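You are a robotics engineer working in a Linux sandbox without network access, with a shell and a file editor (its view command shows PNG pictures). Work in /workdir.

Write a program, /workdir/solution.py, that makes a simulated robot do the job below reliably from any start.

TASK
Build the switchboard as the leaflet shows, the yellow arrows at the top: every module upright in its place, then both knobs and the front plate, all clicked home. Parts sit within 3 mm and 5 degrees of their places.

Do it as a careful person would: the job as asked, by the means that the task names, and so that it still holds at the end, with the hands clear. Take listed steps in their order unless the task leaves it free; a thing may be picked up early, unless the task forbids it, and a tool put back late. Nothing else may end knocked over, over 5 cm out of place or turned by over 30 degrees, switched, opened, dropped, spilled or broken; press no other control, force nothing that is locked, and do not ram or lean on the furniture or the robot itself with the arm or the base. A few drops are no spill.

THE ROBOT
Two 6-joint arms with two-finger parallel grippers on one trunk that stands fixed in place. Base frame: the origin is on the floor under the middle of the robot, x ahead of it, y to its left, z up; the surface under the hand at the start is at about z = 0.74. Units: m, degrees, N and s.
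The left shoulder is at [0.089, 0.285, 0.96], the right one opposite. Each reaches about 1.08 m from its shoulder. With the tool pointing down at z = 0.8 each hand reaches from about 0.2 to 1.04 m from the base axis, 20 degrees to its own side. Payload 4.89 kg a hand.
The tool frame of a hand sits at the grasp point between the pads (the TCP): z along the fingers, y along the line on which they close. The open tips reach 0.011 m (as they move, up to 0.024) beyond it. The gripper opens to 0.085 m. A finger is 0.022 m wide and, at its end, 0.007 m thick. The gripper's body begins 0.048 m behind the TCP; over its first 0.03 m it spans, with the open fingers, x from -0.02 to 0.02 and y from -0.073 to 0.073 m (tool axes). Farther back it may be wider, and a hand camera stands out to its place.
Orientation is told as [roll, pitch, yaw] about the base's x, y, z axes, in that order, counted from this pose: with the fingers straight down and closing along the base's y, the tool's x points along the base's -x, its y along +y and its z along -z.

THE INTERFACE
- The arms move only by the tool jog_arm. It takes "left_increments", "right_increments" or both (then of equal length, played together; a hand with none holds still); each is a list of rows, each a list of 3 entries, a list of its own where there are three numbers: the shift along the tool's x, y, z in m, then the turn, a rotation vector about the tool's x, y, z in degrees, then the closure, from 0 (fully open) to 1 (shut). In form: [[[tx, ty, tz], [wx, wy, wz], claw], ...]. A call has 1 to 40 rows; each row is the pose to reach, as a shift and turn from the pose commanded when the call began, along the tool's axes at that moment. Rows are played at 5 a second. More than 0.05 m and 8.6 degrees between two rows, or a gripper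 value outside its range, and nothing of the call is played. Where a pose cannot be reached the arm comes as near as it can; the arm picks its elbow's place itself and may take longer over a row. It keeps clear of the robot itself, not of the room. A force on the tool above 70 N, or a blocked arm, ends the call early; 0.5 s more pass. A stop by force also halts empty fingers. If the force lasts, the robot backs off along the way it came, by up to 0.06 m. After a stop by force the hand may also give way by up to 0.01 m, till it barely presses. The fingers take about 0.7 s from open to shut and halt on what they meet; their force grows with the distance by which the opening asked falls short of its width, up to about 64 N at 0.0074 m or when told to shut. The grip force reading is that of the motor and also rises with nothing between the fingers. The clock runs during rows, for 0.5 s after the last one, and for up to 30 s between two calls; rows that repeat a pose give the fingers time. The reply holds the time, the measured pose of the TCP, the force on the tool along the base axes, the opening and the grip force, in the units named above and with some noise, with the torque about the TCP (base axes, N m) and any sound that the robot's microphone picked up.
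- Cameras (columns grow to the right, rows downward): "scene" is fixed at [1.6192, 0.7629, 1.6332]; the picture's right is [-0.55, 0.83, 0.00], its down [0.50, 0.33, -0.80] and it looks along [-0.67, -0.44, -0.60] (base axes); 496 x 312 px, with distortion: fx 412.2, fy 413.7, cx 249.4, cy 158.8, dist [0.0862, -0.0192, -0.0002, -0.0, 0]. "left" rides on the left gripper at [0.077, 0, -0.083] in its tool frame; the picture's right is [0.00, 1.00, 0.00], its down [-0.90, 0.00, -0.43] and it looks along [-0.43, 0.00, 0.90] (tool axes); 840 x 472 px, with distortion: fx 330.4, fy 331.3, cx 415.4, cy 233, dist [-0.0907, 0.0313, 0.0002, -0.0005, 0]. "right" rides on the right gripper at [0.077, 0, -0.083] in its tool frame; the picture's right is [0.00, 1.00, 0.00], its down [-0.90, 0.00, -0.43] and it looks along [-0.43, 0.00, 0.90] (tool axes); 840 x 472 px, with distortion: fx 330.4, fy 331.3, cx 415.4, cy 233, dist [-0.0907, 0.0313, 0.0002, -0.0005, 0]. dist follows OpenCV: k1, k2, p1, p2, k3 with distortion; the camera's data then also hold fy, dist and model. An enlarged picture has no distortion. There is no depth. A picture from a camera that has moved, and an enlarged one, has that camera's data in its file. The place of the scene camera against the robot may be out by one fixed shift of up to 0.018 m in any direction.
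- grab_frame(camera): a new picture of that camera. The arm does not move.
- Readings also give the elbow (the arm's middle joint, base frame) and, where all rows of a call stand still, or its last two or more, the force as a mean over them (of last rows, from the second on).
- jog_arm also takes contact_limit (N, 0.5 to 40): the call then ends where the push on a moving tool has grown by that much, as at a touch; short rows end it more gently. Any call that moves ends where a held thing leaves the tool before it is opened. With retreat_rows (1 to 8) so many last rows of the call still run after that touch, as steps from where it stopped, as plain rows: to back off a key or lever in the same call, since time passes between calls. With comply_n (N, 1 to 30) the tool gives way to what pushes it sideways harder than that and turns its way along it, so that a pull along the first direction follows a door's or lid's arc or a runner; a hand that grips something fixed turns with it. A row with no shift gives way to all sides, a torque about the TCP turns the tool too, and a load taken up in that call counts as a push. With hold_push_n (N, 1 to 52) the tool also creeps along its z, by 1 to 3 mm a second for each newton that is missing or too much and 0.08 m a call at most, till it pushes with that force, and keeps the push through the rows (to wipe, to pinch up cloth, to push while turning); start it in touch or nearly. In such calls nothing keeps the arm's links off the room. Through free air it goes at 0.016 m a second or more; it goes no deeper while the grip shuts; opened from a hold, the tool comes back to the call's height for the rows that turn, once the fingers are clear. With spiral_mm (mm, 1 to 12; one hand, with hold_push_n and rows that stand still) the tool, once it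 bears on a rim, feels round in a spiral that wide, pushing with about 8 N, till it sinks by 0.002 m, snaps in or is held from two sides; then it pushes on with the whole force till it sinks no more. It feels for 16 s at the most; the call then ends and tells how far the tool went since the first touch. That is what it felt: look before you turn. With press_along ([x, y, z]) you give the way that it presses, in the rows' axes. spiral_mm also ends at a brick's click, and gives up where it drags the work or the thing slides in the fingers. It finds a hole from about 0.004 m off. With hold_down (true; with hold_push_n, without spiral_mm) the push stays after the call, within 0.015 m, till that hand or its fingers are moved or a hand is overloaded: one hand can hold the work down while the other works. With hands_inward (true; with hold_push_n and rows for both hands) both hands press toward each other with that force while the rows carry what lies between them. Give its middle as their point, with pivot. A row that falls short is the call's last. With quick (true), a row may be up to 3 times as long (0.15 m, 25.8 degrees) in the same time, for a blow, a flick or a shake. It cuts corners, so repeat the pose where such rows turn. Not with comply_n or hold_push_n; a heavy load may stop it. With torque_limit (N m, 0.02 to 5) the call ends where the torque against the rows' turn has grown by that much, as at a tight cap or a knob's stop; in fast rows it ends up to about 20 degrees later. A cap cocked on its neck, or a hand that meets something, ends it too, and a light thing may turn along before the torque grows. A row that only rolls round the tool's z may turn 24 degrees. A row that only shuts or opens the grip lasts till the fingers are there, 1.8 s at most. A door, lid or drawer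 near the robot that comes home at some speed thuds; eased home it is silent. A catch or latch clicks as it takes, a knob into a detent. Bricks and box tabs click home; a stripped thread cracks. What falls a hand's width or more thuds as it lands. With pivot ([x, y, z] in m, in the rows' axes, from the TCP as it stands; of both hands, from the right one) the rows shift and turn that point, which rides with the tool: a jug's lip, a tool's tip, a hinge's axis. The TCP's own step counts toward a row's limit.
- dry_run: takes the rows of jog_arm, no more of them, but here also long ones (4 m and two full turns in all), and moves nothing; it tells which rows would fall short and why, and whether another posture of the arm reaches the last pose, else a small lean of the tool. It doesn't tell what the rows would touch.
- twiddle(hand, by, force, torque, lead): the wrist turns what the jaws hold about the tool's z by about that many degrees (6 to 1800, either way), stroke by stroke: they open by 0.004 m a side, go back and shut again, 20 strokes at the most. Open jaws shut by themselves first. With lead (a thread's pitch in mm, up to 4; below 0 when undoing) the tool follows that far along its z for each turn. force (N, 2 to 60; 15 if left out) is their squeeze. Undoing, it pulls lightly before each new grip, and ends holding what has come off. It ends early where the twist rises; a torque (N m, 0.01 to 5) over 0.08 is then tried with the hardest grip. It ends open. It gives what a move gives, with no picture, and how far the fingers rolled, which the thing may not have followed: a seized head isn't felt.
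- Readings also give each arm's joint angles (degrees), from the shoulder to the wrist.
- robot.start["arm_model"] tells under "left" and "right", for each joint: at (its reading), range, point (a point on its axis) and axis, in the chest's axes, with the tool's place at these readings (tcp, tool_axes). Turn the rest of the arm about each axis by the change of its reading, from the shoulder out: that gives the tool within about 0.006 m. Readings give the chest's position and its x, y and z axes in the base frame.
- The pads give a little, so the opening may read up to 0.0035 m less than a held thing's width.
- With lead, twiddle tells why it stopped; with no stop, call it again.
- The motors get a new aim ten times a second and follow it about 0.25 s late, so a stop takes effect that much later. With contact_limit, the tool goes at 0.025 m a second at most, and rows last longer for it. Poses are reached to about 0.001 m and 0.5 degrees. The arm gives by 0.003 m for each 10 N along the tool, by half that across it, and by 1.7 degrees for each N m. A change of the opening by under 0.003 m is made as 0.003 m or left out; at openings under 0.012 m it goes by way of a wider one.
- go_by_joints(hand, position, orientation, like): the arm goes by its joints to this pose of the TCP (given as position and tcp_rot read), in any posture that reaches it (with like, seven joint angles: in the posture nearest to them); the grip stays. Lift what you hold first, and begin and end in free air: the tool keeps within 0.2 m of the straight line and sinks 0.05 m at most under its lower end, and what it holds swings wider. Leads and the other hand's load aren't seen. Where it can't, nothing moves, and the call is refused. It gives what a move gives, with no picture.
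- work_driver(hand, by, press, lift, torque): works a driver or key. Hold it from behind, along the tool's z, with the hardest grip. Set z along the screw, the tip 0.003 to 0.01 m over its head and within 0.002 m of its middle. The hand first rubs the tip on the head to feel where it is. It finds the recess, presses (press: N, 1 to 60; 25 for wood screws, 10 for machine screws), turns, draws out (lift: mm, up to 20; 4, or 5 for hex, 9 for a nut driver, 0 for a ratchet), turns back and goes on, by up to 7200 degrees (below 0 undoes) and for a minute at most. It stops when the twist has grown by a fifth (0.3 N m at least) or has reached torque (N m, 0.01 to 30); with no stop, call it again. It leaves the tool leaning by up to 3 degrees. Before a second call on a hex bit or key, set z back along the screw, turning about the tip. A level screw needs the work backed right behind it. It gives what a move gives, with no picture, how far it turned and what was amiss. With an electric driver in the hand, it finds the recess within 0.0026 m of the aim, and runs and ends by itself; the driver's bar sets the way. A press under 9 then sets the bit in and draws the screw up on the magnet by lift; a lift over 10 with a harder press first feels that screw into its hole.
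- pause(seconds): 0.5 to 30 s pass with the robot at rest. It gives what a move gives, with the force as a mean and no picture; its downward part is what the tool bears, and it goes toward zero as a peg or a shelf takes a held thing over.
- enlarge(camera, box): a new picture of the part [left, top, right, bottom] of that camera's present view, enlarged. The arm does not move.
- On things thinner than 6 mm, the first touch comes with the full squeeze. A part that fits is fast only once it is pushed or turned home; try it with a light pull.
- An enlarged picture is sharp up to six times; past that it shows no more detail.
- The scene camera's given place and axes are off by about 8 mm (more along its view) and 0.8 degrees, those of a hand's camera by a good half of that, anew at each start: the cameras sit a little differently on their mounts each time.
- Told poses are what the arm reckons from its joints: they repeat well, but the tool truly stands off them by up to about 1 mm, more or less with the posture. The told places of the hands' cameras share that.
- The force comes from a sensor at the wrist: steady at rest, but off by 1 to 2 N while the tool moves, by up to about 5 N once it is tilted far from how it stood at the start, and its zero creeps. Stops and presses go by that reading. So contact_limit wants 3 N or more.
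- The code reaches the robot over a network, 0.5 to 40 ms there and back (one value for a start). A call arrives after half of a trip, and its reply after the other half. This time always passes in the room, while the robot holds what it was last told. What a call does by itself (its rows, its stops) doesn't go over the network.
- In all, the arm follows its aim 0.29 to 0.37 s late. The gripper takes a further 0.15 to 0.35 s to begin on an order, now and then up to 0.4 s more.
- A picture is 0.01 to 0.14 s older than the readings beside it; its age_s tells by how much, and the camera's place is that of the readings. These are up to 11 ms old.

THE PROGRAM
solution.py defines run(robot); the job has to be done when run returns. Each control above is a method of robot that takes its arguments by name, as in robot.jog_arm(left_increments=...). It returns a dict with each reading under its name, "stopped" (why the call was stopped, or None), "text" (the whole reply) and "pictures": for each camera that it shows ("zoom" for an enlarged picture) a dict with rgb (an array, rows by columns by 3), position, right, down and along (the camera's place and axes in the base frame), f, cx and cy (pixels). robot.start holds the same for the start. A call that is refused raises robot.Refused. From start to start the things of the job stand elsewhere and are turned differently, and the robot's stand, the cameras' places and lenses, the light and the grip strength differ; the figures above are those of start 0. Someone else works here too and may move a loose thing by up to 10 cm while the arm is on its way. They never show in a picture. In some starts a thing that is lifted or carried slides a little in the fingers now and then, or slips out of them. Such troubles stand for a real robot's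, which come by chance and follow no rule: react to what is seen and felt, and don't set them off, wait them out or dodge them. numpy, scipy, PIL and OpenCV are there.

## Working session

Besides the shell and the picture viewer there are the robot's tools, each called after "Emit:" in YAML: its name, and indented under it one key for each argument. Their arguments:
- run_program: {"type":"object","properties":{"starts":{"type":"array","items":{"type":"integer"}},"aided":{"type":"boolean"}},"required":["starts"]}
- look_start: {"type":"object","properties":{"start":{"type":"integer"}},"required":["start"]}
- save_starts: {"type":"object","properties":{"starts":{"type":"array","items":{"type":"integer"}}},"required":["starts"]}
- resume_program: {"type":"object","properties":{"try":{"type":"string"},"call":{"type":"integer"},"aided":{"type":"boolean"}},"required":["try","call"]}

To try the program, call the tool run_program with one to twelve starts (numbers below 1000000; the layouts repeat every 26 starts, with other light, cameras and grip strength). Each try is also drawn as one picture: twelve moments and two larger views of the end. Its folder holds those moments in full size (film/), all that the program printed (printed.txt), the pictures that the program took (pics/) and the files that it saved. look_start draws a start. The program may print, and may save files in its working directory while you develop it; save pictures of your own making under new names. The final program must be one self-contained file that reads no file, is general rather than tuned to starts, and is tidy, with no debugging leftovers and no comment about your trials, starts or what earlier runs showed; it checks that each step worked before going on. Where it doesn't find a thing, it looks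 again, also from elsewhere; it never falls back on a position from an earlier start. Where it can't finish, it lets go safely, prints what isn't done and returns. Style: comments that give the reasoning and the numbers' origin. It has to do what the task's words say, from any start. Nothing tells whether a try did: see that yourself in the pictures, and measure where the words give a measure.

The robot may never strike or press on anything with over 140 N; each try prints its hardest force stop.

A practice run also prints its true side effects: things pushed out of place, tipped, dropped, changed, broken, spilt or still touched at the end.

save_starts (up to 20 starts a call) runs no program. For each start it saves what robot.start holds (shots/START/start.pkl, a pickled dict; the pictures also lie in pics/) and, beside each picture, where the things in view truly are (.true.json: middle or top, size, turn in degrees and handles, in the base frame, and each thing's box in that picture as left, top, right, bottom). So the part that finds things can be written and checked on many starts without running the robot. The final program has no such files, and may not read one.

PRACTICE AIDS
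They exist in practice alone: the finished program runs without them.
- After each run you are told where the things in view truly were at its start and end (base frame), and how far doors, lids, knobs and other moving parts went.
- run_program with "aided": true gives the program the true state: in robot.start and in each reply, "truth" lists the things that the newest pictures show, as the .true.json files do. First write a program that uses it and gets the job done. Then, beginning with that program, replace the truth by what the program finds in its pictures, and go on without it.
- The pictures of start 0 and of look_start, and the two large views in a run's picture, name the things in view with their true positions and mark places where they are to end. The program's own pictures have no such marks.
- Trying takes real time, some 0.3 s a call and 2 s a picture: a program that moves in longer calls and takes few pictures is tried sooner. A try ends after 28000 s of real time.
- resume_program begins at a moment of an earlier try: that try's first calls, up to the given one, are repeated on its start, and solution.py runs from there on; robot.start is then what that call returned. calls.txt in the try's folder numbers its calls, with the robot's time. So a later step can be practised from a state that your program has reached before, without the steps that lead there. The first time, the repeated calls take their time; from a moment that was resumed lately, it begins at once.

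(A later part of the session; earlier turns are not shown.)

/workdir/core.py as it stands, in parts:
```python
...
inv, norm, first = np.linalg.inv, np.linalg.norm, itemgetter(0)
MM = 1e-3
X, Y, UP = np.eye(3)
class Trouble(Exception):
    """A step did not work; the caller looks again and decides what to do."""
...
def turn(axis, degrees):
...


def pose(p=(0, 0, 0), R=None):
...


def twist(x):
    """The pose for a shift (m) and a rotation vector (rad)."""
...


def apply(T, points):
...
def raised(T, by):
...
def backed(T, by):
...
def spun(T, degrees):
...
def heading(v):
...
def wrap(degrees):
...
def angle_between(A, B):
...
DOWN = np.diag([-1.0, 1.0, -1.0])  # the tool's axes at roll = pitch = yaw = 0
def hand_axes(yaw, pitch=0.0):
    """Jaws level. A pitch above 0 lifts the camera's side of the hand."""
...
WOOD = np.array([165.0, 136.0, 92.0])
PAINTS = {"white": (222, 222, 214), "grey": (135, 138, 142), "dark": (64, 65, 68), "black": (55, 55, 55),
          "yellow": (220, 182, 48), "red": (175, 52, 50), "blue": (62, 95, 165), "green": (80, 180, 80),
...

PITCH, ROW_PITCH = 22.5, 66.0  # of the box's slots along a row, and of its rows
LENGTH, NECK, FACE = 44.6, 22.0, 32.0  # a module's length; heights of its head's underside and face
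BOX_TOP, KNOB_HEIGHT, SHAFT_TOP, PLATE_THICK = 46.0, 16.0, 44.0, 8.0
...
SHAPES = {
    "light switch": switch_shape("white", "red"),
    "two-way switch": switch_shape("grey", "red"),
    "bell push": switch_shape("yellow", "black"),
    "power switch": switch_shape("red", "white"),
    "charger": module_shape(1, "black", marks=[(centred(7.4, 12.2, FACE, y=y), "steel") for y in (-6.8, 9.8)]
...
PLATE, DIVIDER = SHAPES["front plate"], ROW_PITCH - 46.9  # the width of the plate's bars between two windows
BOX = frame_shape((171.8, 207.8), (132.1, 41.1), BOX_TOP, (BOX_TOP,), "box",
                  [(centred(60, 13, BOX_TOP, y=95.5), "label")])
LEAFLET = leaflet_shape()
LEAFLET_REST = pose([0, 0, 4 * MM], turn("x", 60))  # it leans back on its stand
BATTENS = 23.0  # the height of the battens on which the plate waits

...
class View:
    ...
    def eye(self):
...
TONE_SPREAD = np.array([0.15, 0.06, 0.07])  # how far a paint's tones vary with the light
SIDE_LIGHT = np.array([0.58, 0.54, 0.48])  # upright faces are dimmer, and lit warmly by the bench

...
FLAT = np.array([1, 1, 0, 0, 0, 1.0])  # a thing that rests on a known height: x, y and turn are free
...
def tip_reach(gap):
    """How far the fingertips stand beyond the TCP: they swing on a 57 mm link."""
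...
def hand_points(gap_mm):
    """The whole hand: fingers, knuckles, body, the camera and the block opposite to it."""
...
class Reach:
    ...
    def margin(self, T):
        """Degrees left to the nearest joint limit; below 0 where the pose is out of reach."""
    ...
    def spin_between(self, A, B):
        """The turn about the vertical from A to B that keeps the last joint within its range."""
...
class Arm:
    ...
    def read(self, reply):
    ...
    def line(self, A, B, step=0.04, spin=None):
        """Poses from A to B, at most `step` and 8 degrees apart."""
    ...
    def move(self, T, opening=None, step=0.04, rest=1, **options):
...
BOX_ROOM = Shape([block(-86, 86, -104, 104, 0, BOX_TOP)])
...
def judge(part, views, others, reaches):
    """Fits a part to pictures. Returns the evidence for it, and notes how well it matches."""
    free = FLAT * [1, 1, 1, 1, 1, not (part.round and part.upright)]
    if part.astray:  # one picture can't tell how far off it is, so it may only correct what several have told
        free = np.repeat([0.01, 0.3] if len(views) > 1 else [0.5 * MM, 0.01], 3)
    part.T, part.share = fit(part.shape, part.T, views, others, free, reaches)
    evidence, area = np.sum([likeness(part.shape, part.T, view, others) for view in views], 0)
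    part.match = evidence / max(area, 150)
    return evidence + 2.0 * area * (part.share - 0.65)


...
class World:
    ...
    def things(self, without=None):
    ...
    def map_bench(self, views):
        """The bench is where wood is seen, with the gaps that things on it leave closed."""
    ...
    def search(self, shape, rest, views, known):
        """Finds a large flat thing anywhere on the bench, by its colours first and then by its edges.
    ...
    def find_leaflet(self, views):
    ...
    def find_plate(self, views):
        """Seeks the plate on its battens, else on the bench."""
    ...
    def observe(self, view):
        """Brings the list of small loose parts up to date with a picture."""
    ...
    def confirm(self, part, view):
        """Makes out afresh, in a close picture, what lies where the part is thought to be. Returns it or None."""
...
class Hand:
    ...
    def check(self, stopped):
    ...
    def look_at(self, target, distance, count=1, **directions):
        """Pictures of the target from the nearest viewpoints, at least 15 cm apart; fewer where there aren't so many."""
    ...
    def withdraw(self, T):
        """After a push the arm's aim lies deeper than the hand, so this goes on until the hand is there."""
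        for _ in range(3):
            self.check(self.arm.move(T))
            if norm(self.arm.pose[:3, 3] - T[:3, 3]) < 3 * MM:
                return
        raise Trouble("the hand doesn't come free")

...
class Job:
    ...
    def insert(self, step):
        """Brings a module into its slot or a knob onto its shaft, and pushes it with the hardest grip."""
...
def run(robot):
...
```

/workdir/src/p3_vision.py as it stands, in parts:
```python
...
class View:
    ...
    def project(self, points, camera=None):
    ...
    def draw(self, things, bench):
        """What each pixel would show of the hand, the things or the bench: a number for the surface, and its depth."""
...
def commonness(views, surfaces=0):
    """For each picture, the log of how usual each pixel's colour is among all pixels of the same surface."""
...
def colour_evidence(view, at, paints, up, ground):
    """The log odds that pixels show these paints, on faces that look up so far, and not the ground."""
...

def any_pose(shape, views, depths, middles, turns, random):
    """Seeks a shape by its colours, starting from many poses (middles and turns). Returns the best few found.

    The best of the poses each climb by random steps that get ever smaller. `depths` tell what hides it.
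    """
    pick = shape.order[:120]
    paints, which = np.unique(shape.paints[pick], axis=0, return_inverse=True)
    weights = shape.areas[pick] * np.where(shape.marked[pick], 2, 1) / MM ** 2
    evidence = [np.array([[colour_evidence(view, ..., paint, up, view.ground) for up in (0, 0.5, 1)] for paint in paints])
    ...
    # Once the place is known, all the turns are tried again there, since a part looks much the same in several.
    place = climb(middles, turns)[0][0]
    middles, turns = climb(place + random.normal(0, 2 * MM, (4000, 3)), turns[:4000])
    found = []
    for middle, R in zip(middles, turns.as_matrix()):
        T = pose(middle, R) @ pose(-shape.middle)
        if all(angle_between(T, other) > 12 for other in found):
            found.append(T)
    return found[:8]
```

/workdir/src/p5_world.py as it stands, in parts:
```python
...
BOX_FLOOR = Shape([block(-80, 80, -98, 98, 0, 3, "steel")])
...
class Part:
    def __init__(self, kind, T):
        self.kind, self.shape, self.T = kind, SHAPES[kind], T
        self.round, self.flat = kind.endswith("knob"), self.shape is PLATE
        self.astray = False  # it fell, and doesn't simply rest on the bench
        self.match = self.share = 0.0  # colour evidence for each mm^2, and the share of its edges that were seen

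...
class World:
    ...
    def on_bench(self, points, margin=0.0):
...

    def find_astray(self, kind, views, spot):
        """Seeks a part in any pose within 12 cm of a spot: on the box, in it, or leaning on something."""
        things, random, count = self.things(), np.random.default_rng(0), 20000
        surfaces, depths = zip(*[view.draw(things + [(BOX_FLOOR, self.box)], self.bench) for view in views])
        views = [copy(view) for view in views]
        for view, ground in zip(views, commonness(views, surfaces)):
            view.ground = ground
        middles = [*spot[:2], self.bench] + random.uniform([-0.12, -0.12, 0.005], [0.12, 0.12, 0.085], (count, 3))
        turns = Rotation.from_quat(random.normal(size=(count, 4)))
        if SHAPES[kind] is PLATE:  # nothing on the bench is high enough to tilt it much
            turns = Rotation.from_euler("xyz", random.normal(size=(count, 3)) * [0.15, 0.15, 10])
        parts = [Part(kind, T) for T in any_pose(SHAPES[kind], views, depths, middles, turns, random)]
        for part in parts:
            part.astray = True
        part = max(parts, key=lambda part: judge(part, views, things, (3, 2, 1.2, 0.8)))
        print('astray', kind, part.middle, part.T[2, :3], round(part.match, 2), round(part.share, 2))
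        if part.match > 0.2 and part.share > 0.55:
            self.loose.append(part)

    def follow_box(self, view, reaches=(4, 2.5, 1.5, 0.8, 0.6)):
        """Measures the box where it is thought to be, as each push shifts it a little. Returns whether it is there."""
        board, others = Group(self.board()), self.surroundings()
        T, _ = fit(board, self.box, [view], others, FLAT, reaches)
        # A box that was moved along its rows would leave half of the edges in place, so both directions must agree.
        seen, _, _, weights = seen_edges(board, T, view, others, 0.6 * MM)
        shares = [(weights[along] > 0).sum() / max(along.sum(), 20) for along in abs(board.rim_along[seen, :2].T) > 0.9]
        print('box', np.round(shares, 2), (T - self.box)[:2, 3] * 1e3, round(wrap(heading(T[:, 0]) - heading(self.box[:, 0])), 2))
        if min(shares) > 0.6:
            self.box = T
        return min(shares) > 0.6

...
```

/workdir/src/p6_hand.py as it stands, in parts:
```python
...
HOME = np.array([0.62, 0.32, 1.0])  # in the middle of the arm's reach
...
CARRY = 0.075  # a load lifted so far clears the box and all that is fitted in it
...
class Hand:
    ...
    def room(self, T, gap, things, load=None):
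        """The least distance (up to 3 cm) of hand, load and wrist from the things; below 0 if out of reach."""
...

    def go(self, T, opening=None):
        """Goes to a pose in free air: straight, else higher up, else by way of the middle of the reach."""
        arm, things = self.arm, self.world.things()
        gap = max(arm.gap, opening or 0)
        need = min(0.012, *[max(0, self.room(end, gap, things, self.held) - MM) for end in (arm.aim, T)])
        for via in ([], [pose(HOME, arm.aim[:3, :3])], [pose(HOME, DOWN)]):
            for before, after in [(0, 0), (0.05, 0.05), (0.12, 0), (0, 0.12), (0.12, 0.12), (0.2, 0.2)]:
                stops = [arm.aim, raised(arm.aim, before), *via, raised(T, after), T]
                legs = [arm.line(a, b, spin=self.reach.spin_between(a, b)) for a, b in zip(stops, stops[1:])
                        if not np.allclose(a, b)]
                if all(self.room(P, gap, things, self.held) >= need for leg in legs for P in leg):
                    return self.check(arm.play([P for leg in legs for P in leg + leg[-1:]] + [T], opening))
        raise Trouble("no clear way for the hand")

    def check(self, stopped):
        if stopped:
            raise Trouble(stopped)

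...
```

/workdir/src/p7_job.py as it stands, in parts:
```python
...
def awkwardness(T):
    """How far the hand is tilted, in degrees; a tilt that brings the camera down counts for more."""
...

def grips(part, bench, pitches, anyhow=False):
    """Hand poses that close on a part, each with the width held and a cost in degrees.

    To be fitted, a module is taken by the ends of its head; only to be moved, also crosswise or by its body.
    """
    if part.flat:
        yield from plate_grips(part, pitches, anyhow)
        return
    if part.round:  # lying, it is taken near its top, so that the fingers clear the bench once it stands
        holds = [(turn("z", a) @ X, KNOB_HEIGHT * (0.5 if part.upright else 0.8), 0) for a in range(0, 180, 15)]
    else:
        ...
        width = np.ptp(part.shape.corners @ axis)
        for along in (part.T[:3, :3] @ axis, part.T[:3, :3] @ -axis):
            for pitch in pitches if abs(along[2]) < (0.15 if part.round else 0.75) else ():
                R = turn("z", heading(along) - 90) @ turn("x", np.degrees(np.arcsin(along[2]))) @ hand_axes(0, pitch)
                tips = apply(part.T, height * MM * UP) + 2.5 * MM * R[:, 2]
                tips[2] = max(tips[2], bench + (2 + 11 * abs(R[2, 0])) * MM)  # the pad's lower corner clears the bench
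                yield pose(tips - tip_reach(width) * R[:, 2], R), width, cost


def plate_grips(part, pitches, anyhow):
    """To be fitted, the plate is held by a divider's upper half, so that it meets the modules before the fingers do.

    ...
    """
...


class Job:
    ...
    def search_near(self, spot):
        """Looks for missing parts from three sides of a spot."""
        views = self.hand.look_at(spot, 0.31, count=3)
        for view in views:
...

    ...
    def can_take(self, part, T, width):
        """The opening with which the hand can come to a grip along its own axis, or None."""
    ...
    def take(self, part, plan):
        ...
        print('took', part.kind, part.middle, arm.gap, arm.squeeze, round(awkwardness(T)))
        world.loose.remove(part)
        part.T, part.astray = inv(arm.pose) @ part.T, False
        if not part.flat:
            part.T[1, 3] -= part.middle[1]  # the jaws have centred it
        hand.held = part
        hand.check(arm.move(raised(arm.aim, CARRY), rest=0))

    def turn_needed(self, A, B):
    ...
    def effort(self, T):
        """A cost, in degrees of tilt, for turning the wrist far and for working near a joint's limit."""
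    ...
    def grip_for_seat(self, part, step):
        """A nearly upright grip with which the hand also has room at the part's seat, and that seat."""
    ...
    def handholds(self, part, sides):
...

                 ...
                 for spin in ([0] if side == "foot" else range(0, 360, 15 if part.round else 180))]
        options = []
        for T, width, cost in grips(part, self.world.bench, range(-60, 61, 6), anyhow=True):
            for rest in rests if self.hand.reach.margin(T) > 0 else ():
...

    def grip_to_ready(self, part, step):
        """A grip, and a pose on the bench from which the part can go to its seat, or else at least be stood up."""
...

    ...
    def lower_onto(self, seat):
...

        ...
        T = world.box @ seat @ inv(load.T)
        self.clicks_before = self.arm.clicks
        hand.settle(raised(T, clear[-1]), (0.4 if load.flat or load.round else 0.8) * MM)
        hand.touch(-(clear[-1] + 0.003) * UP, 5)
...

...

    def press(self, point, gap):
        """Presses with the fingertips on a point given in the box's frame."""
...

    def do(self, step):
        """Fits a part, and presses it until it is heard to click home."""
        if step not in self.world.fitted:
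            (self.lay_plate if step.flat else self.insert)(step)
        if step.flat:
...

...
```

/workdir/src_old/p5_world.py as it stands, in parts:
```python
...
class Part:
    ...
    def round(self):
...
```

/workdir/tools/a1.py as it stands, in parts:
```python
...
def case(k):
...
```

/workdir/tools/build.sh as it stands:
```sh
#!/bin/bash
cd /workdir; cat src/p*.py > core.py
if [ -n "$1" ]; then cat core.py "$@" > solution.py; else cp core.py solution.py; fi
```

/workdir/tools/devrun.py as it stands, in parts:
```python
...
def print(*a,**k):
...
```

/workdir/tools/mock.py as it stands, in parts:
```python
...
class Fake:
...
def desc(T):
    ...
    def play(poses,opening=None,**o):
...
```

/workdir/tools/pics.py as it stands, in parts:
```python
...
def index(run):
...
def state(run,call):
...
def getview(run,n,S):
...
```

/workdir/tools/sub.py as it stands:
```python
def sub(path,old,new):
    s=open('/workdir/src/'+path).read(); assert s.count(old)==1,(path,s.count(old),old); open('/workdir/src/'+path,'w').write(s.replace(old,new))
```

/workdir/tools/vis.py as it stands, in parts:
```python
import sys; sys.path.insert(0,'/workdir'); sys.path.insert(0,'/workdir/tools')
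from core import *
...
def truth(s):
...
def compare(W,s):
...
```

```bash
cd /workdir && cat > /tmp/e.py <<'EOF'
import sys; sys.path.insert(0,'/workdir/tools')
from sub import sub
s=open('/workdir/src/p2_shapes.py').read()
a=s.index('PAINTS = {'); b=s.index('\nPITCH, ROW_PITCH')
s=s[:a]+'''PAINTS = {"white": (230, 225, 201), "grey": (144, 144, 135), "dark": (74, 74, 70), "black": (68, 67, 62),
          "yellow": (216, 175, 39), "red": (175, 66, 58), "blue": (77, 108, 162), "green": (86, 184, 76),
          "steel": (178, 178, 170), "box": (96, 96, 92), "label": (228, 198, 95), "brown": (104, 81, 61),
          "paper": (190, 185, 167), "print": (76, 62, 49)}
'''+s[b:]
s=s.replace('BATTENS = 23.0','BATTENS = 24.5')
open('/workdir/src/p2_shapes.py','w').write(s)
sub('p3_vision.py','np.array([0.58, 0.54, 0.48])','np.array([0.53, 0.47, 0.39])')
sub('p5_world.py','''    free = FLAT * [1, 1, 1, 1, 1, not (part.round and part.upright)]
''','''    free = np.array([1, 1, 2 * MM if part.flat else 0, 0, 0, not (part.round and part.upright)])
''')
sub('p6_hand.py','''            self.check(self.arm.move(T))
            if norm(self.arm.pose[:3, 3] - T[:3, 3]) < 3 * MM:
''','''            self.arm.move(T)
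            if norm(self.arm.pose[:3, 3] - T[:3, 3]) < 3 * MM:
''')
EOF
python3 /tmp/e.py; tools/build.sh; cat > tools/reg.py <<'EOF'
"""set-up regression on recorded runs"""
from pics import *
import core,time,multiprocessing,io,contextlib
np.set_printoptions(precision=3,suppress=True,linewidth=200)
def one(run):
  o=io.StringIO()
  with contextlib.redirect_stdout(o):
    s=int(run.split('start')[1]); W0,S=state(run,0); I=sorted(index(run))[:7]
    V=[getview(run,n,dict(S,mount=np.eye(4))) for n in I]; W=World(); W.map_bench(V); t=time.time()
    b,T=W.search(BOX,np.eye(4),V,[]); W.box=T; l,L=W.search(LEAFLET,LEAFLET_REST,V,[(BOX_ROOM,W.box)])
    tb=[t for t in truth(s) if 'box' in t['name']][0]
    print(run,'box',round(b,2),((T[:2,3]-tb['centre'][:2])*1e3).round(),round(wrap(heading(T[:,0])-tb['yaw'])),'leaflet',round(l,2),((L[:2,3]-S['leaflet'][:2,3])*1e3).round())
    V=[getview(run,n,S) for n in I]; W.bench=S['bench']; W.box=pose([*tb['centre'][:2],W.bench],turn('z',tb['yaw'])); W.find_leaflet(V); W.find_plate(V)
    for v in V[:6]: W.observe(v)
    compare(W,s); pickle.dump((W.top,W.box,W.stand,W.leaflet,[(p.kind,p.T) for p in W.loose]),open(f'/workdir/data/W{s%26}.pkl','wb'))
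  return ''.join(l+'\n' for l in o.getvalue().splitlines() if 'extra front' not in l)
if __name__=='__main__':
    runs=[d.split('/')[-1] for a in sys.argv[1:] for d in sorted(glob.glob(f'/workdir/runs/{a}*'))]
    for r in multiprocessing.Pool(2).imap(one,runs): print(r,end='')
EOF
cd tools; export OMP_NUM_THREADS=1 OPENBLAS_NUM_THREADS=1; time python3 reg.py 016
```

```text
016_start1 box 0.46 [-3. -3.] 0 leaflet 0.83 [-5.  3.]
plate 24.5 0.9504283965728274 [1.084 0.131 0.765]
  extra black knob [1.039 0.277 0.748] 2.71 0.86
016_start10 box 0.33 [-8.  1.] 0 leaflet 0.75 [-7. -2.]
plate 24.5 0.9395261845386533 [1.086 0.13  0.765]
  extra black knob [0.99  0.351 0.749] 2.61 0.85
016_start11 box 0.58 [-6. -6.] 0 leaflet 0.66 [-5. -6.]
plate 24.5 0.8824120603015075 [1.029 0.506 0.765]
  extra black knob [0.966 0.646 0.748] 2.39 0.81
016_start12 box 0.54 [-3. -0.] 1 leaflet 0.78 [-4.  1.]
plate 24.5 0.7610837438423645 [1.086 0.13  0.766]
  extra black knob [1.088 0.296 0.749] 2.26 0.81
016_start2 box 0.47 [-3.  3.] 0 leaflet 0.88 [-2.  5.]
plate 24.5 0.8654791154791155 [1.084 0.131 0.765]
  extra black knob [0.938 0.18  0.748] 2.24 0.82
016_start3 box 0.57 [ 6. -4.] 0 leaflet 0.79 [-4. -5.]
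plate 24.5 0.9321515892420538 [1.085 0.131 0.765]
  extra black knob [0.994 0.337 0.748] 2.34 0.81
016_start4 box 0.67 [-0.  1.] 0 leaflet 0.7 [-1.  1.]
plate 24.5 0.8580686973428386 [1.086 0.181 0.764]
  extra black knob [1.051 0.377 0.748] 2.07 0.81
016_start5 box 0.27 [ 2. -6.] 0 leaflet 0.6 [ 7. -3.]
plate 24.5 0.8587896253602305 [1.028 0.506 0.765]
  extra black knob [0.904 0.674 0.748] 2.04 0.81
016_start6 box 0.63 [-1. -6.] 0 leaflet 0.74 [ 0. -7.]
plate 24.5 0.9425076452599388 [1.084 0.13  0.764]
  extra black knob [1.089 0.277 0.747] 2.31 0.8
016_start7 box 0.37 [ 2. -2.] -1 leaflet 0.57 [ 1. -1.]
plate 24.5 0.948936170212766 [1.085 0.129 0.765]
  extra black knob [1.039 0.34  0.748] 2.26 0.83
016_start8 box 0.45 [-2.  4.] 0 leaflet 0.39 [1. 4.]
plate 24.5 0.9032258064516129 [1.084 0.18  0.764]
   BAD charger charger [0.653 0.188 0.75 ] [0.1 0.1 0.3] 179.8 84 2.73 0.9
  extra black knob [1.118 0.383 0.748] 1.56 0.82
016_start9 box 0.78 [-1.  4.] 0 leaflet 0.79 [2. 2.]
plate 24.5 0.8917692806221647 [1.086 0.181 0.765]
   BAD charger charger [0.769 0.089 0.75 ] [0.9 0.6 1.1] -179.9 84 2.48 0.84
  extra black knob [1.051 0.385 0.749] 1.99 0.82
real	1m58.459s
user	3m46.183s
sys	0m3.296s
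```

```bash
cd /workdir && cat > tools/a6.py <<'EOF'
from pics import *
np.set_printoptions(precision=3,suppress=True,linewidth=200)
for run,n,kind in [('016_start2',191,'light switch'),('016_start4',194,'light switch'),('016_start3',345,'white knob'),('016_start3',329,'white knob'),('016_start9',352,'front plate'),('016_start12',400,'front plate')]:
    W,S=state(run,n); v=getview(run,n,S); p=[p for p in W.loose if p.kind==kind][0]
    q=copy(p); judge(q,[v],W.things(without=p),(4,3,2,1.2,0.8)); print(run,'prior',q.middle,q.match,q.share)
    r=W.confirm(p,v); print('   ',r and (r.kind,r.middle,r.T[:3,2],r.match,r.share))
EOF
cd tools; python3 a6.py; grep -B12 '^  #319 ' ../runs/016_start5/log.txt | cut -c1-200|tail -5;  grep -B8 -A1 '^  #326 ' ../runs/016_start10/log.txt | cut -c1-200
```

```text
016_start2 prior [0.638 0.138 0.751] 1.5243098423103494 0.803921568627451
    ('light switch', array([0.638, 0.138, 0.751]), array([-0.836,  0.54 ,  0.094]), np.float64(1.5237272221549563), np.float64(0.803921568627451))
016_start4 prior [0.513 0.158 0.75 ] 1.6302701889453517 0.8699551569506726
    ('light switch', array([0.513, 0.158, 0.75 ]), array([-0.612,  0.786,  0.094]), np.float64(1.6320550536607858), np.float64(0.8699551569506726))
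016_start3 prior [0.959 0.225 0.748] 3.390800229971085 0.7741935483870968
    ('white knob', array([0.959, 0.225, 0.748]), array([0., 0., 1.]), np.float64(3.390800556249974), np.float64(0.7741935483870968))
016_start3 prior [0.96  0.225 0.748] 3.35395514817453 0.6984126984126984
    ('white knob', array([0.96 , 0.225, 0.748]), array([0., 0., 1.]), np.float64(3.35395443379974), np.float64(0.6984126984126984))
016_start9 prior [1.085 0.182 0.769] 0.4687858005488659 0.963265306122449
seen front plate 0.963265306122449 0.4686806656522479
    ('front plate', array([1.085, 0.182, 0.769]), array([0., 0., 1.]), np.float64(0.4686806656522479), np.float64(0.963265306122449))
016_start12 prior [1.085 0.13  0.77 ] 0.36426699873831003 0.9897959183673469
seen front plate 0.9918367346938776 0.36404959293210304
    ('front plate', array([1.085, 0.13 , 0.77 ]), array([0., 0., 1.]), np.float64(0.36404959293210304), np.float64(0.9918367346938776))
  #316 539.5 3 [ 0.002 -0.    -0.055]  [0.8583, 0.3524, 0.8494] [0.1, 1.5, 14.7] F [-0.2, -0.4, -0.6] [0.07, -0.02, -0.03] 0.0352 0.1
  #317 540.6 2 [ 0.0001 -0.0001 -0.0268]  [0.8589, 0.3523, 0.8762] [0.5, 0.5, 14.7] F [-0.1, -0.2, -0.1] [0.03, -0.03, -0.02] 0.0352 0.1
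== black knob
  #318 543.5 11 [-0.1254  0.2996  0.0233]  [0.9022, 0.6744, 0.8531] [-0.1, 0.2, 15.2] F [-0.5, -0.2, 0.2] [0.02, -0.09, -0.02] 0.0352 0.0
  #319 look
  #319 561.9 2 [ 0.0096 -0.0007 -0.0287]  [0.874, 0.1113, 0.8766] [-0.3, 19.8, 155.4] F [0.0, -0.2, -0.4] [0.02, -0.03, 0.02] 0.0352 0.1
== black knob
  #320 564.4 9 [-0.0198 -0.2678  0.0192]  [0.9742, 0.3606, 0.8533] [0.1, 9.8, 150.3] F [0.0, -0.5, -0.4] [0.06, -0.02, 0.01] 0.0352 0.0
  #321 look
  #322 566.3 3 [-0.      0.0007  0.0501]  [0.9806, 0.3557, 0.8036] [-0.1, 10.3, 149.8] F [-0.1, -0.4, -0.2] [0.04, -0.05, -0.01] 0.0352 0.0
  #323 568.5 8 [ 0.0004 -0.0002  0.0348] {'contact_limit': 5} [0.9868, 0.3517, 0.7691] [-0.3, 9.9, 149.8] F [-0.2, -0.1, 0.4] [0.01, -0.04, 0.01] 0.0352 0.0
  #324 569.9 1 [-0.0007 -0.0006 -0.0005]  [0.9865, 0.3529, 0.7694] [0.2, 9.7, 150.4] F [-0.1, -0.2, -0.4] [0.02, -0.05, 0.0] 0.0184 0.1
  #325 571.1 1 [0. 0. 0.]  [0.9866, 0.3533, 0.7697] [0.4, 10.1, 150.4] F [0.1, -0.2, 0.0] [0.02, 0.0, 0.0] 0.0365 0.0
  #326 572.5 4 [ 0.0003  0.0011 -0.0847]  [0.9741, 0.3599, 0.8536] [0.1, 9.8, 149.9] F [-0.1, -0.3, -0.3] [0.03, -0.03, 0.02] 0.0365 0.0
Trouble: the fingers didn't close on the black knob
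```

```bash
cd /workdir && cat > /tmp/e.py <<'EOF'
import sys; sys.path.insert(0,'/workdir/tools')
from sub import sub
s=open('/workdir/src/p3_vision.py').read()
a=s.index('def any_pose(')
s=s[:a]+'''class Hunt:
    """Seeks a shape in any pose by its colours, in pictures of a scene that is otherwise known."""

    def __init__(self, shape, views, things, bench):
        surfaces, self.depths = zip(*[view.draw(things, bench) for view in views])
        self.shape, self.views, self.random = shape, [copy(view) for view in views], np.random.default_rng(0)
        for view, ground in zip(self.views, commonness(views, surfaces)):
            view.ground = ground
        self.pick = shape.order[:120]
        paints, self.which = np.unique(shape.paints[self.pick], axis=0, return_inverse=True)
        self.evidence = [np.maximum(-3, [[colour_evidence(view, ..., paint, up, view.ground) for up in (0, 0.5, 1)]
                                         for paint in paints]) for view in self.views]

    def sights(self, points, slack):
        """For each view: the points' rays, their pixels, and which are in the picture and not behind a known thing."""
        for view, depth in zip(self.views, self.depths):
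            rays, uv = points - view.eye, view.project(points).round().astype(int)
            u, v = np.moveaxis(np.clip(uv, 0, view.size - 1), -1, 0)
            yield rays, (v, u), (u == uv[..., 0]) & (v == uv[..., 1]) & (rays @ view.camera[:3, 2] < depth[v, u] + slack)

    def likely(self, places):
        """Of the places, those where all pictures show the shape's paints out of place; the likeliest first."""
        rating = 0
        for view, evidence, (rays, at, seen) in zip(self.views, self.evidence, self.sights(places, 12 * MM)):
            odd = gaussian_filter(np.maximum(0, evidence.max((0, 1))), 7 * MM * view.f / np.median(norm(rays, axis=1)))
            rating = rating + np.log(0.2 + odd[at] * seen)
        while len(places):
            best = places[rating.argmax()]
            yield best
            apart = norm(places - best, axis=1) > 0.025
            places, rating = places[apart], rating[apart]

    def scores(self, middles, turns):
        shape, pick, back, total = self.shape, self.pick, turns.as_matrix().transpose(0, 2, 1), 0
        points, normals = (shape.skin[pick] - shape.middle) @ back + middles[:, None], shape.normals[pick] @ back
        up = np.clip(2 * normals[..., 2], 0, 2).round().astype(int)
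        for evidence, (rays, at, seen) in zip(self.evidence, self.sights(points, 2 * MM)):
            facing = np.maximum(0, -(rays * normals).sum(2) / norm(rays, axis=2))
            # Hidden skin counts against a pose, or else the shape would be sought inside other things.
            total = total + np.where(seen, evidence[(self.which.ravel(), up, *at)], -0.5) * facing
        return total @ (shape.areas[pick] * np.where(shape.marked[pick], 2, 1))

    def climb(self, middles, turns, count=50, steps=24):
        """The best of the poses each climb by random steps that get ever smaller. Returns them, the best first."""
        best = np.argsort(-self.scores(middles, turns))[:count]
        for size in np.geomspace(6 * MM, 0.7 * MM, 12):
            best, moves = np.repeat(best, steps), self.random.normal(0, size, (2, count * steps, 3))
            moves[:, ::steps] = 0
            middles = middles[best] + moves[0]
            turns = Rotation.from_rotvec(moves[1] / self.shape.high[1]) * turns[best]
            rated = self.scores(middles, turns)
            best = rated.reshape(count, steps).argmax(1) + steps * np.arange(count)
        best = best[np.argsort(-rated[best])]
        return middles[best], turns[best]

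    def poses(self, place, count=6000):
        """The best few poses near a place. It searches twice, since a part looks much the same in several turns."""
        turns = Rotation.from_quat(self.random.normal(size=(count, 4)))
        if self.shape is PLATE:  # nothing on the bench is high enough to tilt it much
            turns = Rotation.from_euler("xyz", self.random.normal(size=(count, 3)) * [0.15, 0.15, 10])
        for spread in (self.shape.high[1] / 3, 2 * MM):
            middles, climbed = self.climb(place + self.random.normal(0, spread, (count, 3)), turns)
            place = middles[0]
        found = []
        for middle, R in zip(middles, climbed.as_matrix()):
            T = pose(middle, R) @ pose(-self.shape.middle)
            if all(angle_between(T, other) > 12 for other in found):
                found.append(T)
        return found[:6] + [spun(found[0], a) for a in (90, 180, 270)]
'''
open('/workdir/src/p3_vision.py','w').write(s)
s=open('/workdir/src/p5_world.py').read()
a=s.index('    def find_astray('); b=s.index('    def follow_box(')
s=s[:a]+'''    def find_astray(self, kind, views, spot):
        """Seeks a part in any pose within 14 cm of a spot: on the box, in it, or leaning on something."""
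        things = self.things()
        hunt = Hunt(SHAPES[kind], views, things + [(BOX_FLOOR, self.box)], self.bench)
        places = np.mgrid[-140:141:5, -140:141:5, 10:91:5].reshape(3, -1).T * MM + [*spot[:2], self.bench]
        places = places[self.on_bench(places)]
        for shape, T in things:
            places = places[shape.depth(apply(inv(T), places)) > 4 * MM]
        for place in islice(hunt.likely(places), 4):
            parts = [Part(kind, T, astray=True) for T in hunt.poses(place)]
            part = max(parts, key=lambda part: judge(part, hunt.views, things, (4, 3, 2, 1.2, 0.8)))
            print('astray', kind, place, part.middle, part.T[:3, 2], round(part.match, 2), round(part.share, 2))
            if part.match > 0.2 and part.share > 0.55:
                return self.loose.append(part)

'''+s[b:]
open('/workdir/src/p5_world.py','w').write(s)
sub('p5_world.py','''    def __init__(self, kind, T):
''','''    def __init__(self, kind, T, astray=False):
''')
sub('p5_world.py','self.astray = False  # it fell','self.astray = astray  # it fell')
EOF
python3 /tmp/e.py; tools/build.sh; cat > tools/a7.py <<'EOF'
from a1 import *
for k in 'abc':
    W,V,kind,true=case(k); t=time.time(); W.find_astray(kind,V,true+[0.03,0.02,0]); T=np.load(f'/workdir/data/stray_{k}.npy'); p=W.loose[-1]
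    print(k,true,p.kind,angle_between(T,p.T),(p.T-T)[:3,3]*1e3,round(time.time()-t,1))
EOF
cd tools; python3 a7.py
```

```text
box [0.97 0.96] [-0.156  0.12 ] -0.04
astray five-pin insert [0.892 0.154 0.83 ] [0.896 0.15  0.782] [0.01  0.008 1.   ] 0.79 0.98
a [0.897 0.149 0.782] five-pin insert 0.19294221648481388 [ 0.088  0.018 -0.019] 5.5
box [0.89 0.98] [ 0.825 -0.606] 0.26
astray fan regulator [0.812 0.164 0.789] [0.806 0.144 0.798] [ 0.086 -0.52   0.85 ] 1.46 0.92
b [0.807 0.144 0.799] fan regulator 0.012046554912476625 [-0.004 -0.003 -0.005] 5.3
box [0.86 0.95] [0.387 0.572] 0.13
astray dimmer [0.865 0.299 0.78 ] [0.885 0.302 0.804] [0.111 0.706 0.7  ] -0.1 0.5
astray dimmer [0.885 0.279 0.8  ] [0.885 0.303 0.806] [0.037 0.686 0.727] -0.02 0.71
astray dimmer [0.885 0.289 0.75 ] [0.904 0.302 0.763] [0.142 0.721 0.678] -0.53 0.34
astray dimmer [0.785 0.394 0.79 ] [0.788 0.377 0.75 ] [0.151 0.972 0.182] 0.41 0.29
c [0.885 0.304 0.806] five-pin insert 105.55694844149046 [-245.492   88.621  -50.346] 14.2
```

```bash
cd /workdir && cat > /tmp/e.py <<'EOF'
import sys; sys.path.insert(0,'/workdir/tools')
from sub import sub
sub('p3_vision.py','''        return found[:6] + [spun(found[0], a) for a in (90, 180, 270)]
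''','''        return found[:8]

    def variants(self, T):
        """Poses that a fit of edges may have mistaken for T: a little off, and turned by right angles."""
        jolts = self.random.normal(size=(10, 6)) * np.repeat([1.5 * MM, 3 * MM / self.shape.high[1]], 3)
        middle = pose(self.shape.middle)
        return [spun(T, a) for a in (90, 180, 270)] + [T @ middle @ twist(jolt) @ inv(middle) for jolt in jolts]
''')
sub('p5_world.py','''        for place in islice(hunt.likely(places), 4):
            parts = [Part(kind, T, astray=True) for T in hunt.poses(place)]
            part = max(parts, key=lambda part: judge(part, hunt.views, things, (4, 3, 2, 1.2, 0.8)))
            print('astray', kind, place, part.middle, part.T[:3, 2], round(part.match, 2), round(part.share, 2))
            if part.match > 0.2 and part.share > 0.55:
                return self.loose.append(part)
''','''
        def best_of(poses):
            parts = [Part(kind, T, astray=True) for T in poses]
            return max([(judge(part, hunt.views, things, (4, 3, 2, 1.2, 0.8)), part) for part in parts], key=first)

        for place in islice(hunt.likely(places), 4):
            rating, part = best_of(hunt.poses(place))
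            for _ in range(2):
                rating, part = max((rating, part), best_of(hunt.variants(part.T)), key=first)
            print('astray', kind, place, part.middle, part.T[:3, 2], round(part.match, 2), round(part.share, 2), round(rating))
            if rating > 0 and part.share > 0.6:
                return self.loose.append(part)
''')
EOF
python3 /tmp/e.py; tools/build.sh; cd tools; python3 a7.py
```

```text
box [0.97 0.96] [-0.156  0.12 ] -0.04
astray five-pin insert [0.892 0.154 0.83 ] [0.896 0.15  0.783] [0.015 0.009 1.   ] 0.79 0.98 9357
a [0.897 0.149 0.782] five-pin insert 0.12139314150619859 [-0.053 -0.019  0.018] 7.9
box [0.89 0.98] [ 0.825 -0.606] 0.26
astray fan regulator [0.812 0.164 0.789] [0.806 0.144 0.798] [ 0.086 -0.52   0.85 ] 1.47 0.93 12595
b [0.807 0.144 0.799] fan regulator 0.03541240611125907 [ 0.002 -0.009 -0.017] 8.2
box [0.86 0.95] [0.387 0.572] 0.13
astray dimmer [0.865 0.299 0.78 ] [0.885 0.304 0.806] [0.03  0.693 0.72 ] 0.3 0.84 4308
c [0.885 0.304 0.806] dimmer 0.04748494202134485 [-0.01   0.001 -0.012] 8.9
```

```bash
cd /workdir && cat > /tmp/e.py <<'EOF'
import sys; sys.path.insert(0,'/workdir/tools')
from sub import sub
s=open('/workdir/src/p6_hand.py').read()
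a=s.index('    def go(self'); b=s.index('    def check(self')
s=s[:a]+'''    def routes(self, T):
        """Ways to a pose, straight or by the middle of the reach, the shortest first. A load is carried low."""
        start, found = self.arm.aim, []
        for before, after in [(0, 0), (0.05, 0.05), (0.12, 0), (0, 0.12), (0.12, 0.12), (0.2, 0.2)]:
            a, b = raised(start, before), raised(T, after)
            middle = [*HOME[:2], max(a[2, 3], b[2, 3])]
            for via in [[]] + [[pose(middle, R[:3, :3])] for R in (a, b, DOWN)]:
                stops = [start, a, *via, b, T]
                length = norm(np.diff(stops, axis=0)[:, :3, 3], axis=1).sum()
                found.append((length + 10 * max(before, after) * bool(self.held), stops))
        return [stops for _, stops in sorted(found, key=first)]

    def go(self, T, opening=None):
        """Goes to a pose through free air."""
        arm, things = self.arm, self.world.things()
        gap = max(arm.gap, opening or 0)
        need = min(0.012, *[max(0, self.room(end, gap, things, self.held) - MM) for end in (arm.aim, T)])
        for stops in self.routes(T):
            legs = [arm.line(a, b, spin=self.reach.spin_between(a, b)) for a, b in zip(stops, stops[1:])
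                    if not np.allclose(a, b)]
            if all(self.room(P, gap, things, self.held) >= need for leg in legs for P in leg):
                return self.check(arm.play([P for leg in legs for P in leg + leg[-1:]] + [T], opening))
        raise Trouble("no clear way for the hand")

'''+s[b:]
open('/workdir/src/p6_hand.py','w').write(s)
sub('p7_job.py','''def grips(part, bench, pitches, anyhow=False):
    """Hand poses that close on a part, each with the width held and a cost in degrees.

    To be fitted, a module is taken by the ends of its head; only to be moved, also crosswise or by its body.
    """
    if part.flat:
        yield from plate_grips(part, pitches, anyhow)
        return
''','''def grips(part, bench, pitches, anyhow=False, offsets=(0,)):
    """Hand poses that close on a part, each with the width held and a cost in degrees.

    To be fitted, a module is taken by the ends of its head; only to be moved, also crosswise or by its body.
    The offsets (mm) put the part off the middle of the pads.
    """
    if part.flat:
        yield from plate_grips(part, pitches, anyhow)
        return
''')
sub('p7_job.py','''            for pitch in pitches if abs(along[2]) < (0.15 if part.round else 0.75) else ():
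''','''            for pitch, offset in product(pitches, offsets) if abs(along[2]) < (0.15 if part.round else 0.75) else ():
''')
sub('p7_job.py','''                tips = apply(part.T, height * MM * UP) + 2.5 * MM * R[:, 2]
''','''                tips = apply(part.T, height * MM * UP) + R @ [offset * MM, 0, 2.5 * MM]
''')
s=open('/workdir/src/p7_job.py').read()
a=s.index('        options = []\n        for T, width, cost in grips('); b=s.index('    def grip_to_ready(')
s=s[:a]+'''        for offsets in ([0], [-7, 7]):  # the edge of the pads is for a part that lies close by something
            options = []
            for T, width, cost in grips(part, self.world.bench, range(-60, 61, 6), True, offsets):
                for rest in rests if self.hand.reach.margin(T) > 0 else ():
                    there = rest @ inv(part.T) @ T
                    if (abs(there[2, 1]) < 0.06 and there[2, 2] < -0.45  # jaws level, fingers downward
                            and apply(there, hand_points(round(width / MM) + 12))[:, 2].min() > 1.4 * MM):
                        cost += max(awkwardness(T), awkwardness(there)) + self.effort(T)
                        options.append((cost, T, width, rest))
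                        break
            for _, T, width, rest in sorted(options, key=first):
                opening = self.can_take(part, T, width)
                if opening:
                    yield T, width, opening, rest

'''+s[b:]
open('/workdir/src/p7_job.py','w').write(s)
sub('p7_job.py','''        self.clicks_before = self.arm.clicks
''','')
sub('p7_job.py','''        hand.held = part
        hand.check(arm.move(raised(arm.aim, CARRY), rest=0))
''','''        hand.held = part
        hand.check(arm.move(raised(arm.aim, CARRY), rest=0))
''')
sub('p7_job.py','''        world.loose.remove(part)
        part.T, part.astray = inv(arm.pose) @ part.T, False
''','''        world.loose.remove(part)
        self.clicks_before = arm.clicks
        part.T, part.astray = inv(arm.pose) @ part.T, False
''')
sub('p7_job.py','''        if step not in self.world.fitted:
            (self.lay_plate''','''        for part in self.world.loose:
            if part.kind == step.kind and self.sits_in(part, step):  # it fell into its place
                self.world.loose.remove(part)
                self.world.fitted.append(step)
        if step not in self.world.fitted:
            (self.lay_plate''')
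sub('p7_job.py','''    def press(self, point, gap):''','''    def sits_in(self, part, step):
        """Whether a part has only to be pressed down to be home."""
        off = inv(self.world.box @ step.T) @ part.T
        corners = step.shape.corners
        moved = apply(off if not step.round else spun(off, -heading(off[:, 0])), corners) - corners
        return abs(moved[:, :2]).max() < 2 * MM and abs(moved[:, 2]).max() < 6 * MM

    def press(self, point, gap):''')
EOF
python3 /tmp/e.py; tools/build.sh; cat > tools/a8.py <<'EOF'
from a1 import *
from mock import mock,desc,Fake
def plan(W,kind,part=None):
    J=Job(Fake()); J.world=J.hand.world=W; J.arm.aim=J.arm.pose=pose(HOME,DOWN)
    step=[s for s in J.to_do if s.kind==kind][0]; part=part or [p for p in W.loose if p.kind==kind][-1]; t=time.time()
    g=J.grip_for_seat(part,step) or J.grip_to_ready(part,step)
    print(kind,'sits',J.sits_in(part,step),g and (desc(g.T),'roll',np.degrees(np.arcsin(g.T[2,1])).round(),g.width.round(4),g.opening.round(4),apply(inv(part.T),apply(g.T,[0,0,tip_reach(g.width)]))*1e3,None if g.spot is None else (g.spot[:3,3],g.spot[:3,2])),round(time.time()-t,1))
    return g
if __name__=='__main__':
  for k in 'abc':
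    W,V,kind,true=case(k); W.loose.append(Part(kind,np.load(f'/workdir/data/stray_{k}.npy'),True)); plan(W,kind)
  W,S=state('016_start3',329); plan(W,'white knob')
EOF
cd tools; python3 a8.py
```

```text
box [0.97 0.96] [-0.156  0.12 ] -0.04
five-pin insert sits True ('[0.896 0.150 0.813 yaw 10 pitch 0]', 'roll', np.float64(-0.0), np.float64(0.0446), np.float64(0.0566), array([-0.035, -0.   , 24.5  ]), None) 0.0
box [0.89 0.98] [ 0.825 -0.606] 0.26
fan regulator sits False ('[0.808 0.136 0.820 yaw -80 pitch 18]', 'roll', np.float64(0.0), np.float64(0.0444), np.float64(0.0564), array([ 0.   ,  0.597, 24.572]), (array([0.804, 0.254, 0.739]), array([0., 0., 1.]))) 0.1
box [0.86 0.95] [0.387 0.572] 0.13
dimmer sits False None 1.5
white knob sits False ('[0.965 0.225 0.770 yaw 0 pitch -6]', 'roll', np.float64(0.0), np.float64(0.0282), np.float64(0.0402), array([7.223, 0.   , 6.245]), (array([0.804, 0.094, 0.74 ]), array([0., 0., 1.]))) 1.2
```

```bash
cd /workdir && cat > /tmp/e.py <<'EOF'
import sys; sys.path.insert(0,'/workdir/tools')
from sub import sub
s=open('/workdir/src/p7_job.py').read()
a=s.index('def grips(part'); b=s.index('def plate_grips(')
s=s[:a]+'''def closing_along(way, pitch):
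    """The hand's axes with the jaws closing along a direction, and tilted about it."""
    return turn("z", heading(way) - 90) @ turn("x", np.degrees(np.arcsin(way[2]))) @ hand_axes(0, pitch)


def grips(part, bench, pitches, anyhow=False):
    """Hand poses that close on a part, each with the width held and a cost in degrees.

    To be fitted, a module is taken by the ends of its head; only to be moved, also crosswise.
    """
    if part.flat:
        yield from plate_grips(part, pitches, anyhow)
        return
    if part.round:  # lying, it is taken near its top, so that the fingers clear the bench once it stands
        holds = [(turn("z", a) @ X, KNOB_HEIGHT * (0.5 if part.upright else 0.8), 0) for a in range(0, 180, 15)]
    else:
        holds = [(Y, (NECK + FACE) / 2, 0), (X, (NECK + FACE) / 2, 20)][:1 + anyhow]
    for axis, height, cost in holds:
        width = np.ptp(part.shape.corners @ axis)
        for way in (part.T[:3, :3] @ axis, part.T[:3, :3] @ -axis):
            for pitch in pitches if abs(way[2]) < (0.15 if part.round else 0.75) else ():
                R = closing_along(way, pitch)
                tips = apply(part.T, height * MM * UP) + 2.5 * MM * R[:, 2]
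                tips[2] = max(tips[2], bench + (2 + 11 * abs(R[2, 0])) * MM)  # the pad's lower corner clears the bench
                yield pose(tips - tip_reach(width) * R[:, 2], R), width, cost


def odd_grips(part):
    """For a part that is hemmed in: grips drawn at random, on any two opposite faces that the pads can reach."""
    shape, random = part.shape, np.random.default_rng(0)
    skin, normals = apply(part.T, shape.skin), shape.normals @ part.T[:3, :3].T
    for k in random.choice(np.flatnonzero(abs(normals[:, 2]) < 0.8), 3000) if not part.flat else ():
        R = closing_along(normals[k] * random.choice([-1, 1]), random.uniform(-60, 60))
        tips = skin[k] + R @ [random.uniform(-9, 9) * MM, 0, 2.5 * MM]
        x, y, z = ((skin - tips) @ R).T
        between = (abs(x) < 11 * MM) & (z < 0)
        ends = y[between].min(), y[between].max()
        touching = min(shape.areas[between & (abs(y - end) < 0.4 * MM)].sum() for end in ends) / MM ** 2
        if touching > 25 and z.min() > -35 * MM:  # farther back, the fingers' links would meet it
            T = pose(tips + R @ [0, np.mean(ends), -tip_reach(np.ptp(ends))], R)
            yield T, np.ptp(ends), 1500 / touching


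'''+s[b:]
a=s.index('        for offsets in ([0], [-7, 7])'); b=s.index('                for rest in rests if self.hand')
s=s[:a]+'''        for offered in (grips(part, self.world.bench, range(-60, 61, 6), anyhow=True), odd_grips(part)):
            options = []
            for T, width, cost in offered:
'''+s[b:]
open('/workdir/src/p7_job.py','w').write(s)
sub('p7_job.py','''        part.T, part.astray = inv(arm.pose) @ part.T, False
        if not part.flat:
            part.T[1, 3] -= part.middle[1]  # the jaws have centred it
''','''        centred_at = (inv(T) @ part.T)[1, 3]  # the jaws have pushed it there
        part.T, part.astray = inv(arm.pose) @ part.T, False
        part.T[1, 3] = centred_at
''')
sub('p7_job.py','views = self.hand.look_at(spot, 0.31, count=3)','views = self.hand.look_at(spot, 0.31, count=4)')
sub('p7_job.py','from three sides','from several sides')
EOF
python3 /tmp/e.py; tools/build.sh; cd tools; python3 a8.py
```

```text
box [0.97 0.96] [-0.156  0.12 ] -0.04
five-pin insert sits True ('[0.896 0.150 0.813 yaw 10 pitch 0]', 'roll', np.float64(-0.0), np.float64(0.0446), np.float64(0.0566), array([-0.035, -0.   , 24.5  ]), None) 0.0
box [0.89 0.98] [ 0.825 -0.606] 0.26
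fan regulator sits False ('[0.808 0.136 0.820 yaw -80 pitch 18]', 'roll', np.float64(0.0), np.float64(0.0444), np.float64(0.0564), array([ 0.   ,  0.597, 24.572]), (array([0.804, 0.254, 0.739]), array([0., 0., 1.]))) 0.1
box [0.86 0.95] [0.387 0.572] 0.13
dimmer sits False ('[0.896 0.305 0.825 yaw -59 pitch -20]', 'roll', np.float64(-28.0), np.float64(0.0446), np.float64(0.0516), array([11.111,  0.   , 15.831]), (array([0.74, 0.19, 0.74]), array([0., 0., 1.]))) 2.1
white knob sits False None 4.5
```

```bash
cd /workdir && cat > tools/a9.py <<'EOF'
from a8 import *
W,S=state('016_start3',329)
J=Job(Fake()); J.world=J.hand.world=W; J.arm.aim=J.arm.pose=pose(HOME,DOWN)
p=[p for p in W.loose if p.kind=='white knob'][0]; things=W.things(without=p)
print(p.middle,W.box[:3,3],heading(p.T[:,0]))
for yaw in (0,10,170,180):
  for pitch in (-20,-15,-10,-5,0,5,10,15):
    R=hand_axes(yaw,pitch); out=[]
    for off in (0,-8):
      T=pose(p.middle+R@[off*MM*(1 if yaw<90 else -1),0,2.5*MM-tip_reach(0.028)],R)
      out+=[round(J.hand.reach.margin(T)),round(J.hand.reach.margin(raised(T,CARRY))),np.round([J.hand.room(backed(T,b),0.035,things)*1e3 for b in (0,0.02,0.045,0.085)],1)]
    if out[0]>-5: print(yaw,pitch,*out)
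EOF
cd tools; python3 a9.py
```

```text
[0.96  0.225 0.748] [0.85  0.278 0.74 ] 0.0
0 -20 36 41 [-5.4 -0.1 -0.3 21.2] 35 38 [-0.7  5.9  5.9 24. ]
0 -15 34 34 [-2.9  3.1  3.  24.3] 33 31 [ 2.6  9.7  9.1 26.4]
0 -10 28 25 [-0.3  6.   6.5 26.8] 24 21 [ 6.1 12.8 13.3 28.2]
0 -5 17 13 [ 2.5  9.7  9.7 28.7] 13 7 [ 9.7 13.4 17.1 30. ]
0 0 -1 -12 [-1000. -1000. -1000. -1000.] -12 -12 [-1000. -1000. -1000. -1000.]
10 -20 35 39 [-9.8 -3.5 -1.3 21.6] 34 37 [-6.   2.4  3.3 24.3]
10 -15 33 32 [-9.  -0.7  0.8 24.6] 32 29 [-3.4  5.7  6.8 26.6]
10 -10 27 24 [-6.7  1.8  2.6 27.1] 23 20 [-0.7  8.5  9.5 28.4]
10 -5 17 12 [-4.7  5.   6.1 28.9] 12 6 [ 2.1  9.  12.2 30. ]
10 0 -1 -12 [-1000. -1000. -1000. -1000.] -12 -12 [-1000. -1000. -1000. -1000.]
170 0 -1 -12 [-1000. -1000. -1000. -1000.] -12 -12 [-1000. -1000. -1000. -1000.]
170 5 -1 -1 [-1000. -1000. -1000. -1000.] -1 -1 [-1000. -1000. -1000. -1000.]
170 10 -1 -1 [-1000. -1000. -1000. -1000.] -1 -1 [-1000. -1000. -1000. -1000.]
170 15 -1 -1 [-1000. -1000. -1000. -1000.] -1 -1 [-1000. -1000. -1000. -1000.]
180 0 -3 -12 [-1000. -1000. -1000. -1000.] -12 -12 [-1000. -1000. -1000. -1000.]
180 5 -3 -3 [-1000. -1000. -1000. -1000.] -3 -3 [-1000. -1000. -1000. -1000.]
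180 10 -3 -3 [-1000. -1000. -1000. -1000.] -3 -3 [-1000. -1000. -1000. -1000.]
180 15 -3 -3 [-1000. -1000. -1000. -1000.] -3 -3 [-1000. -1000. -1000. -1000.]
```

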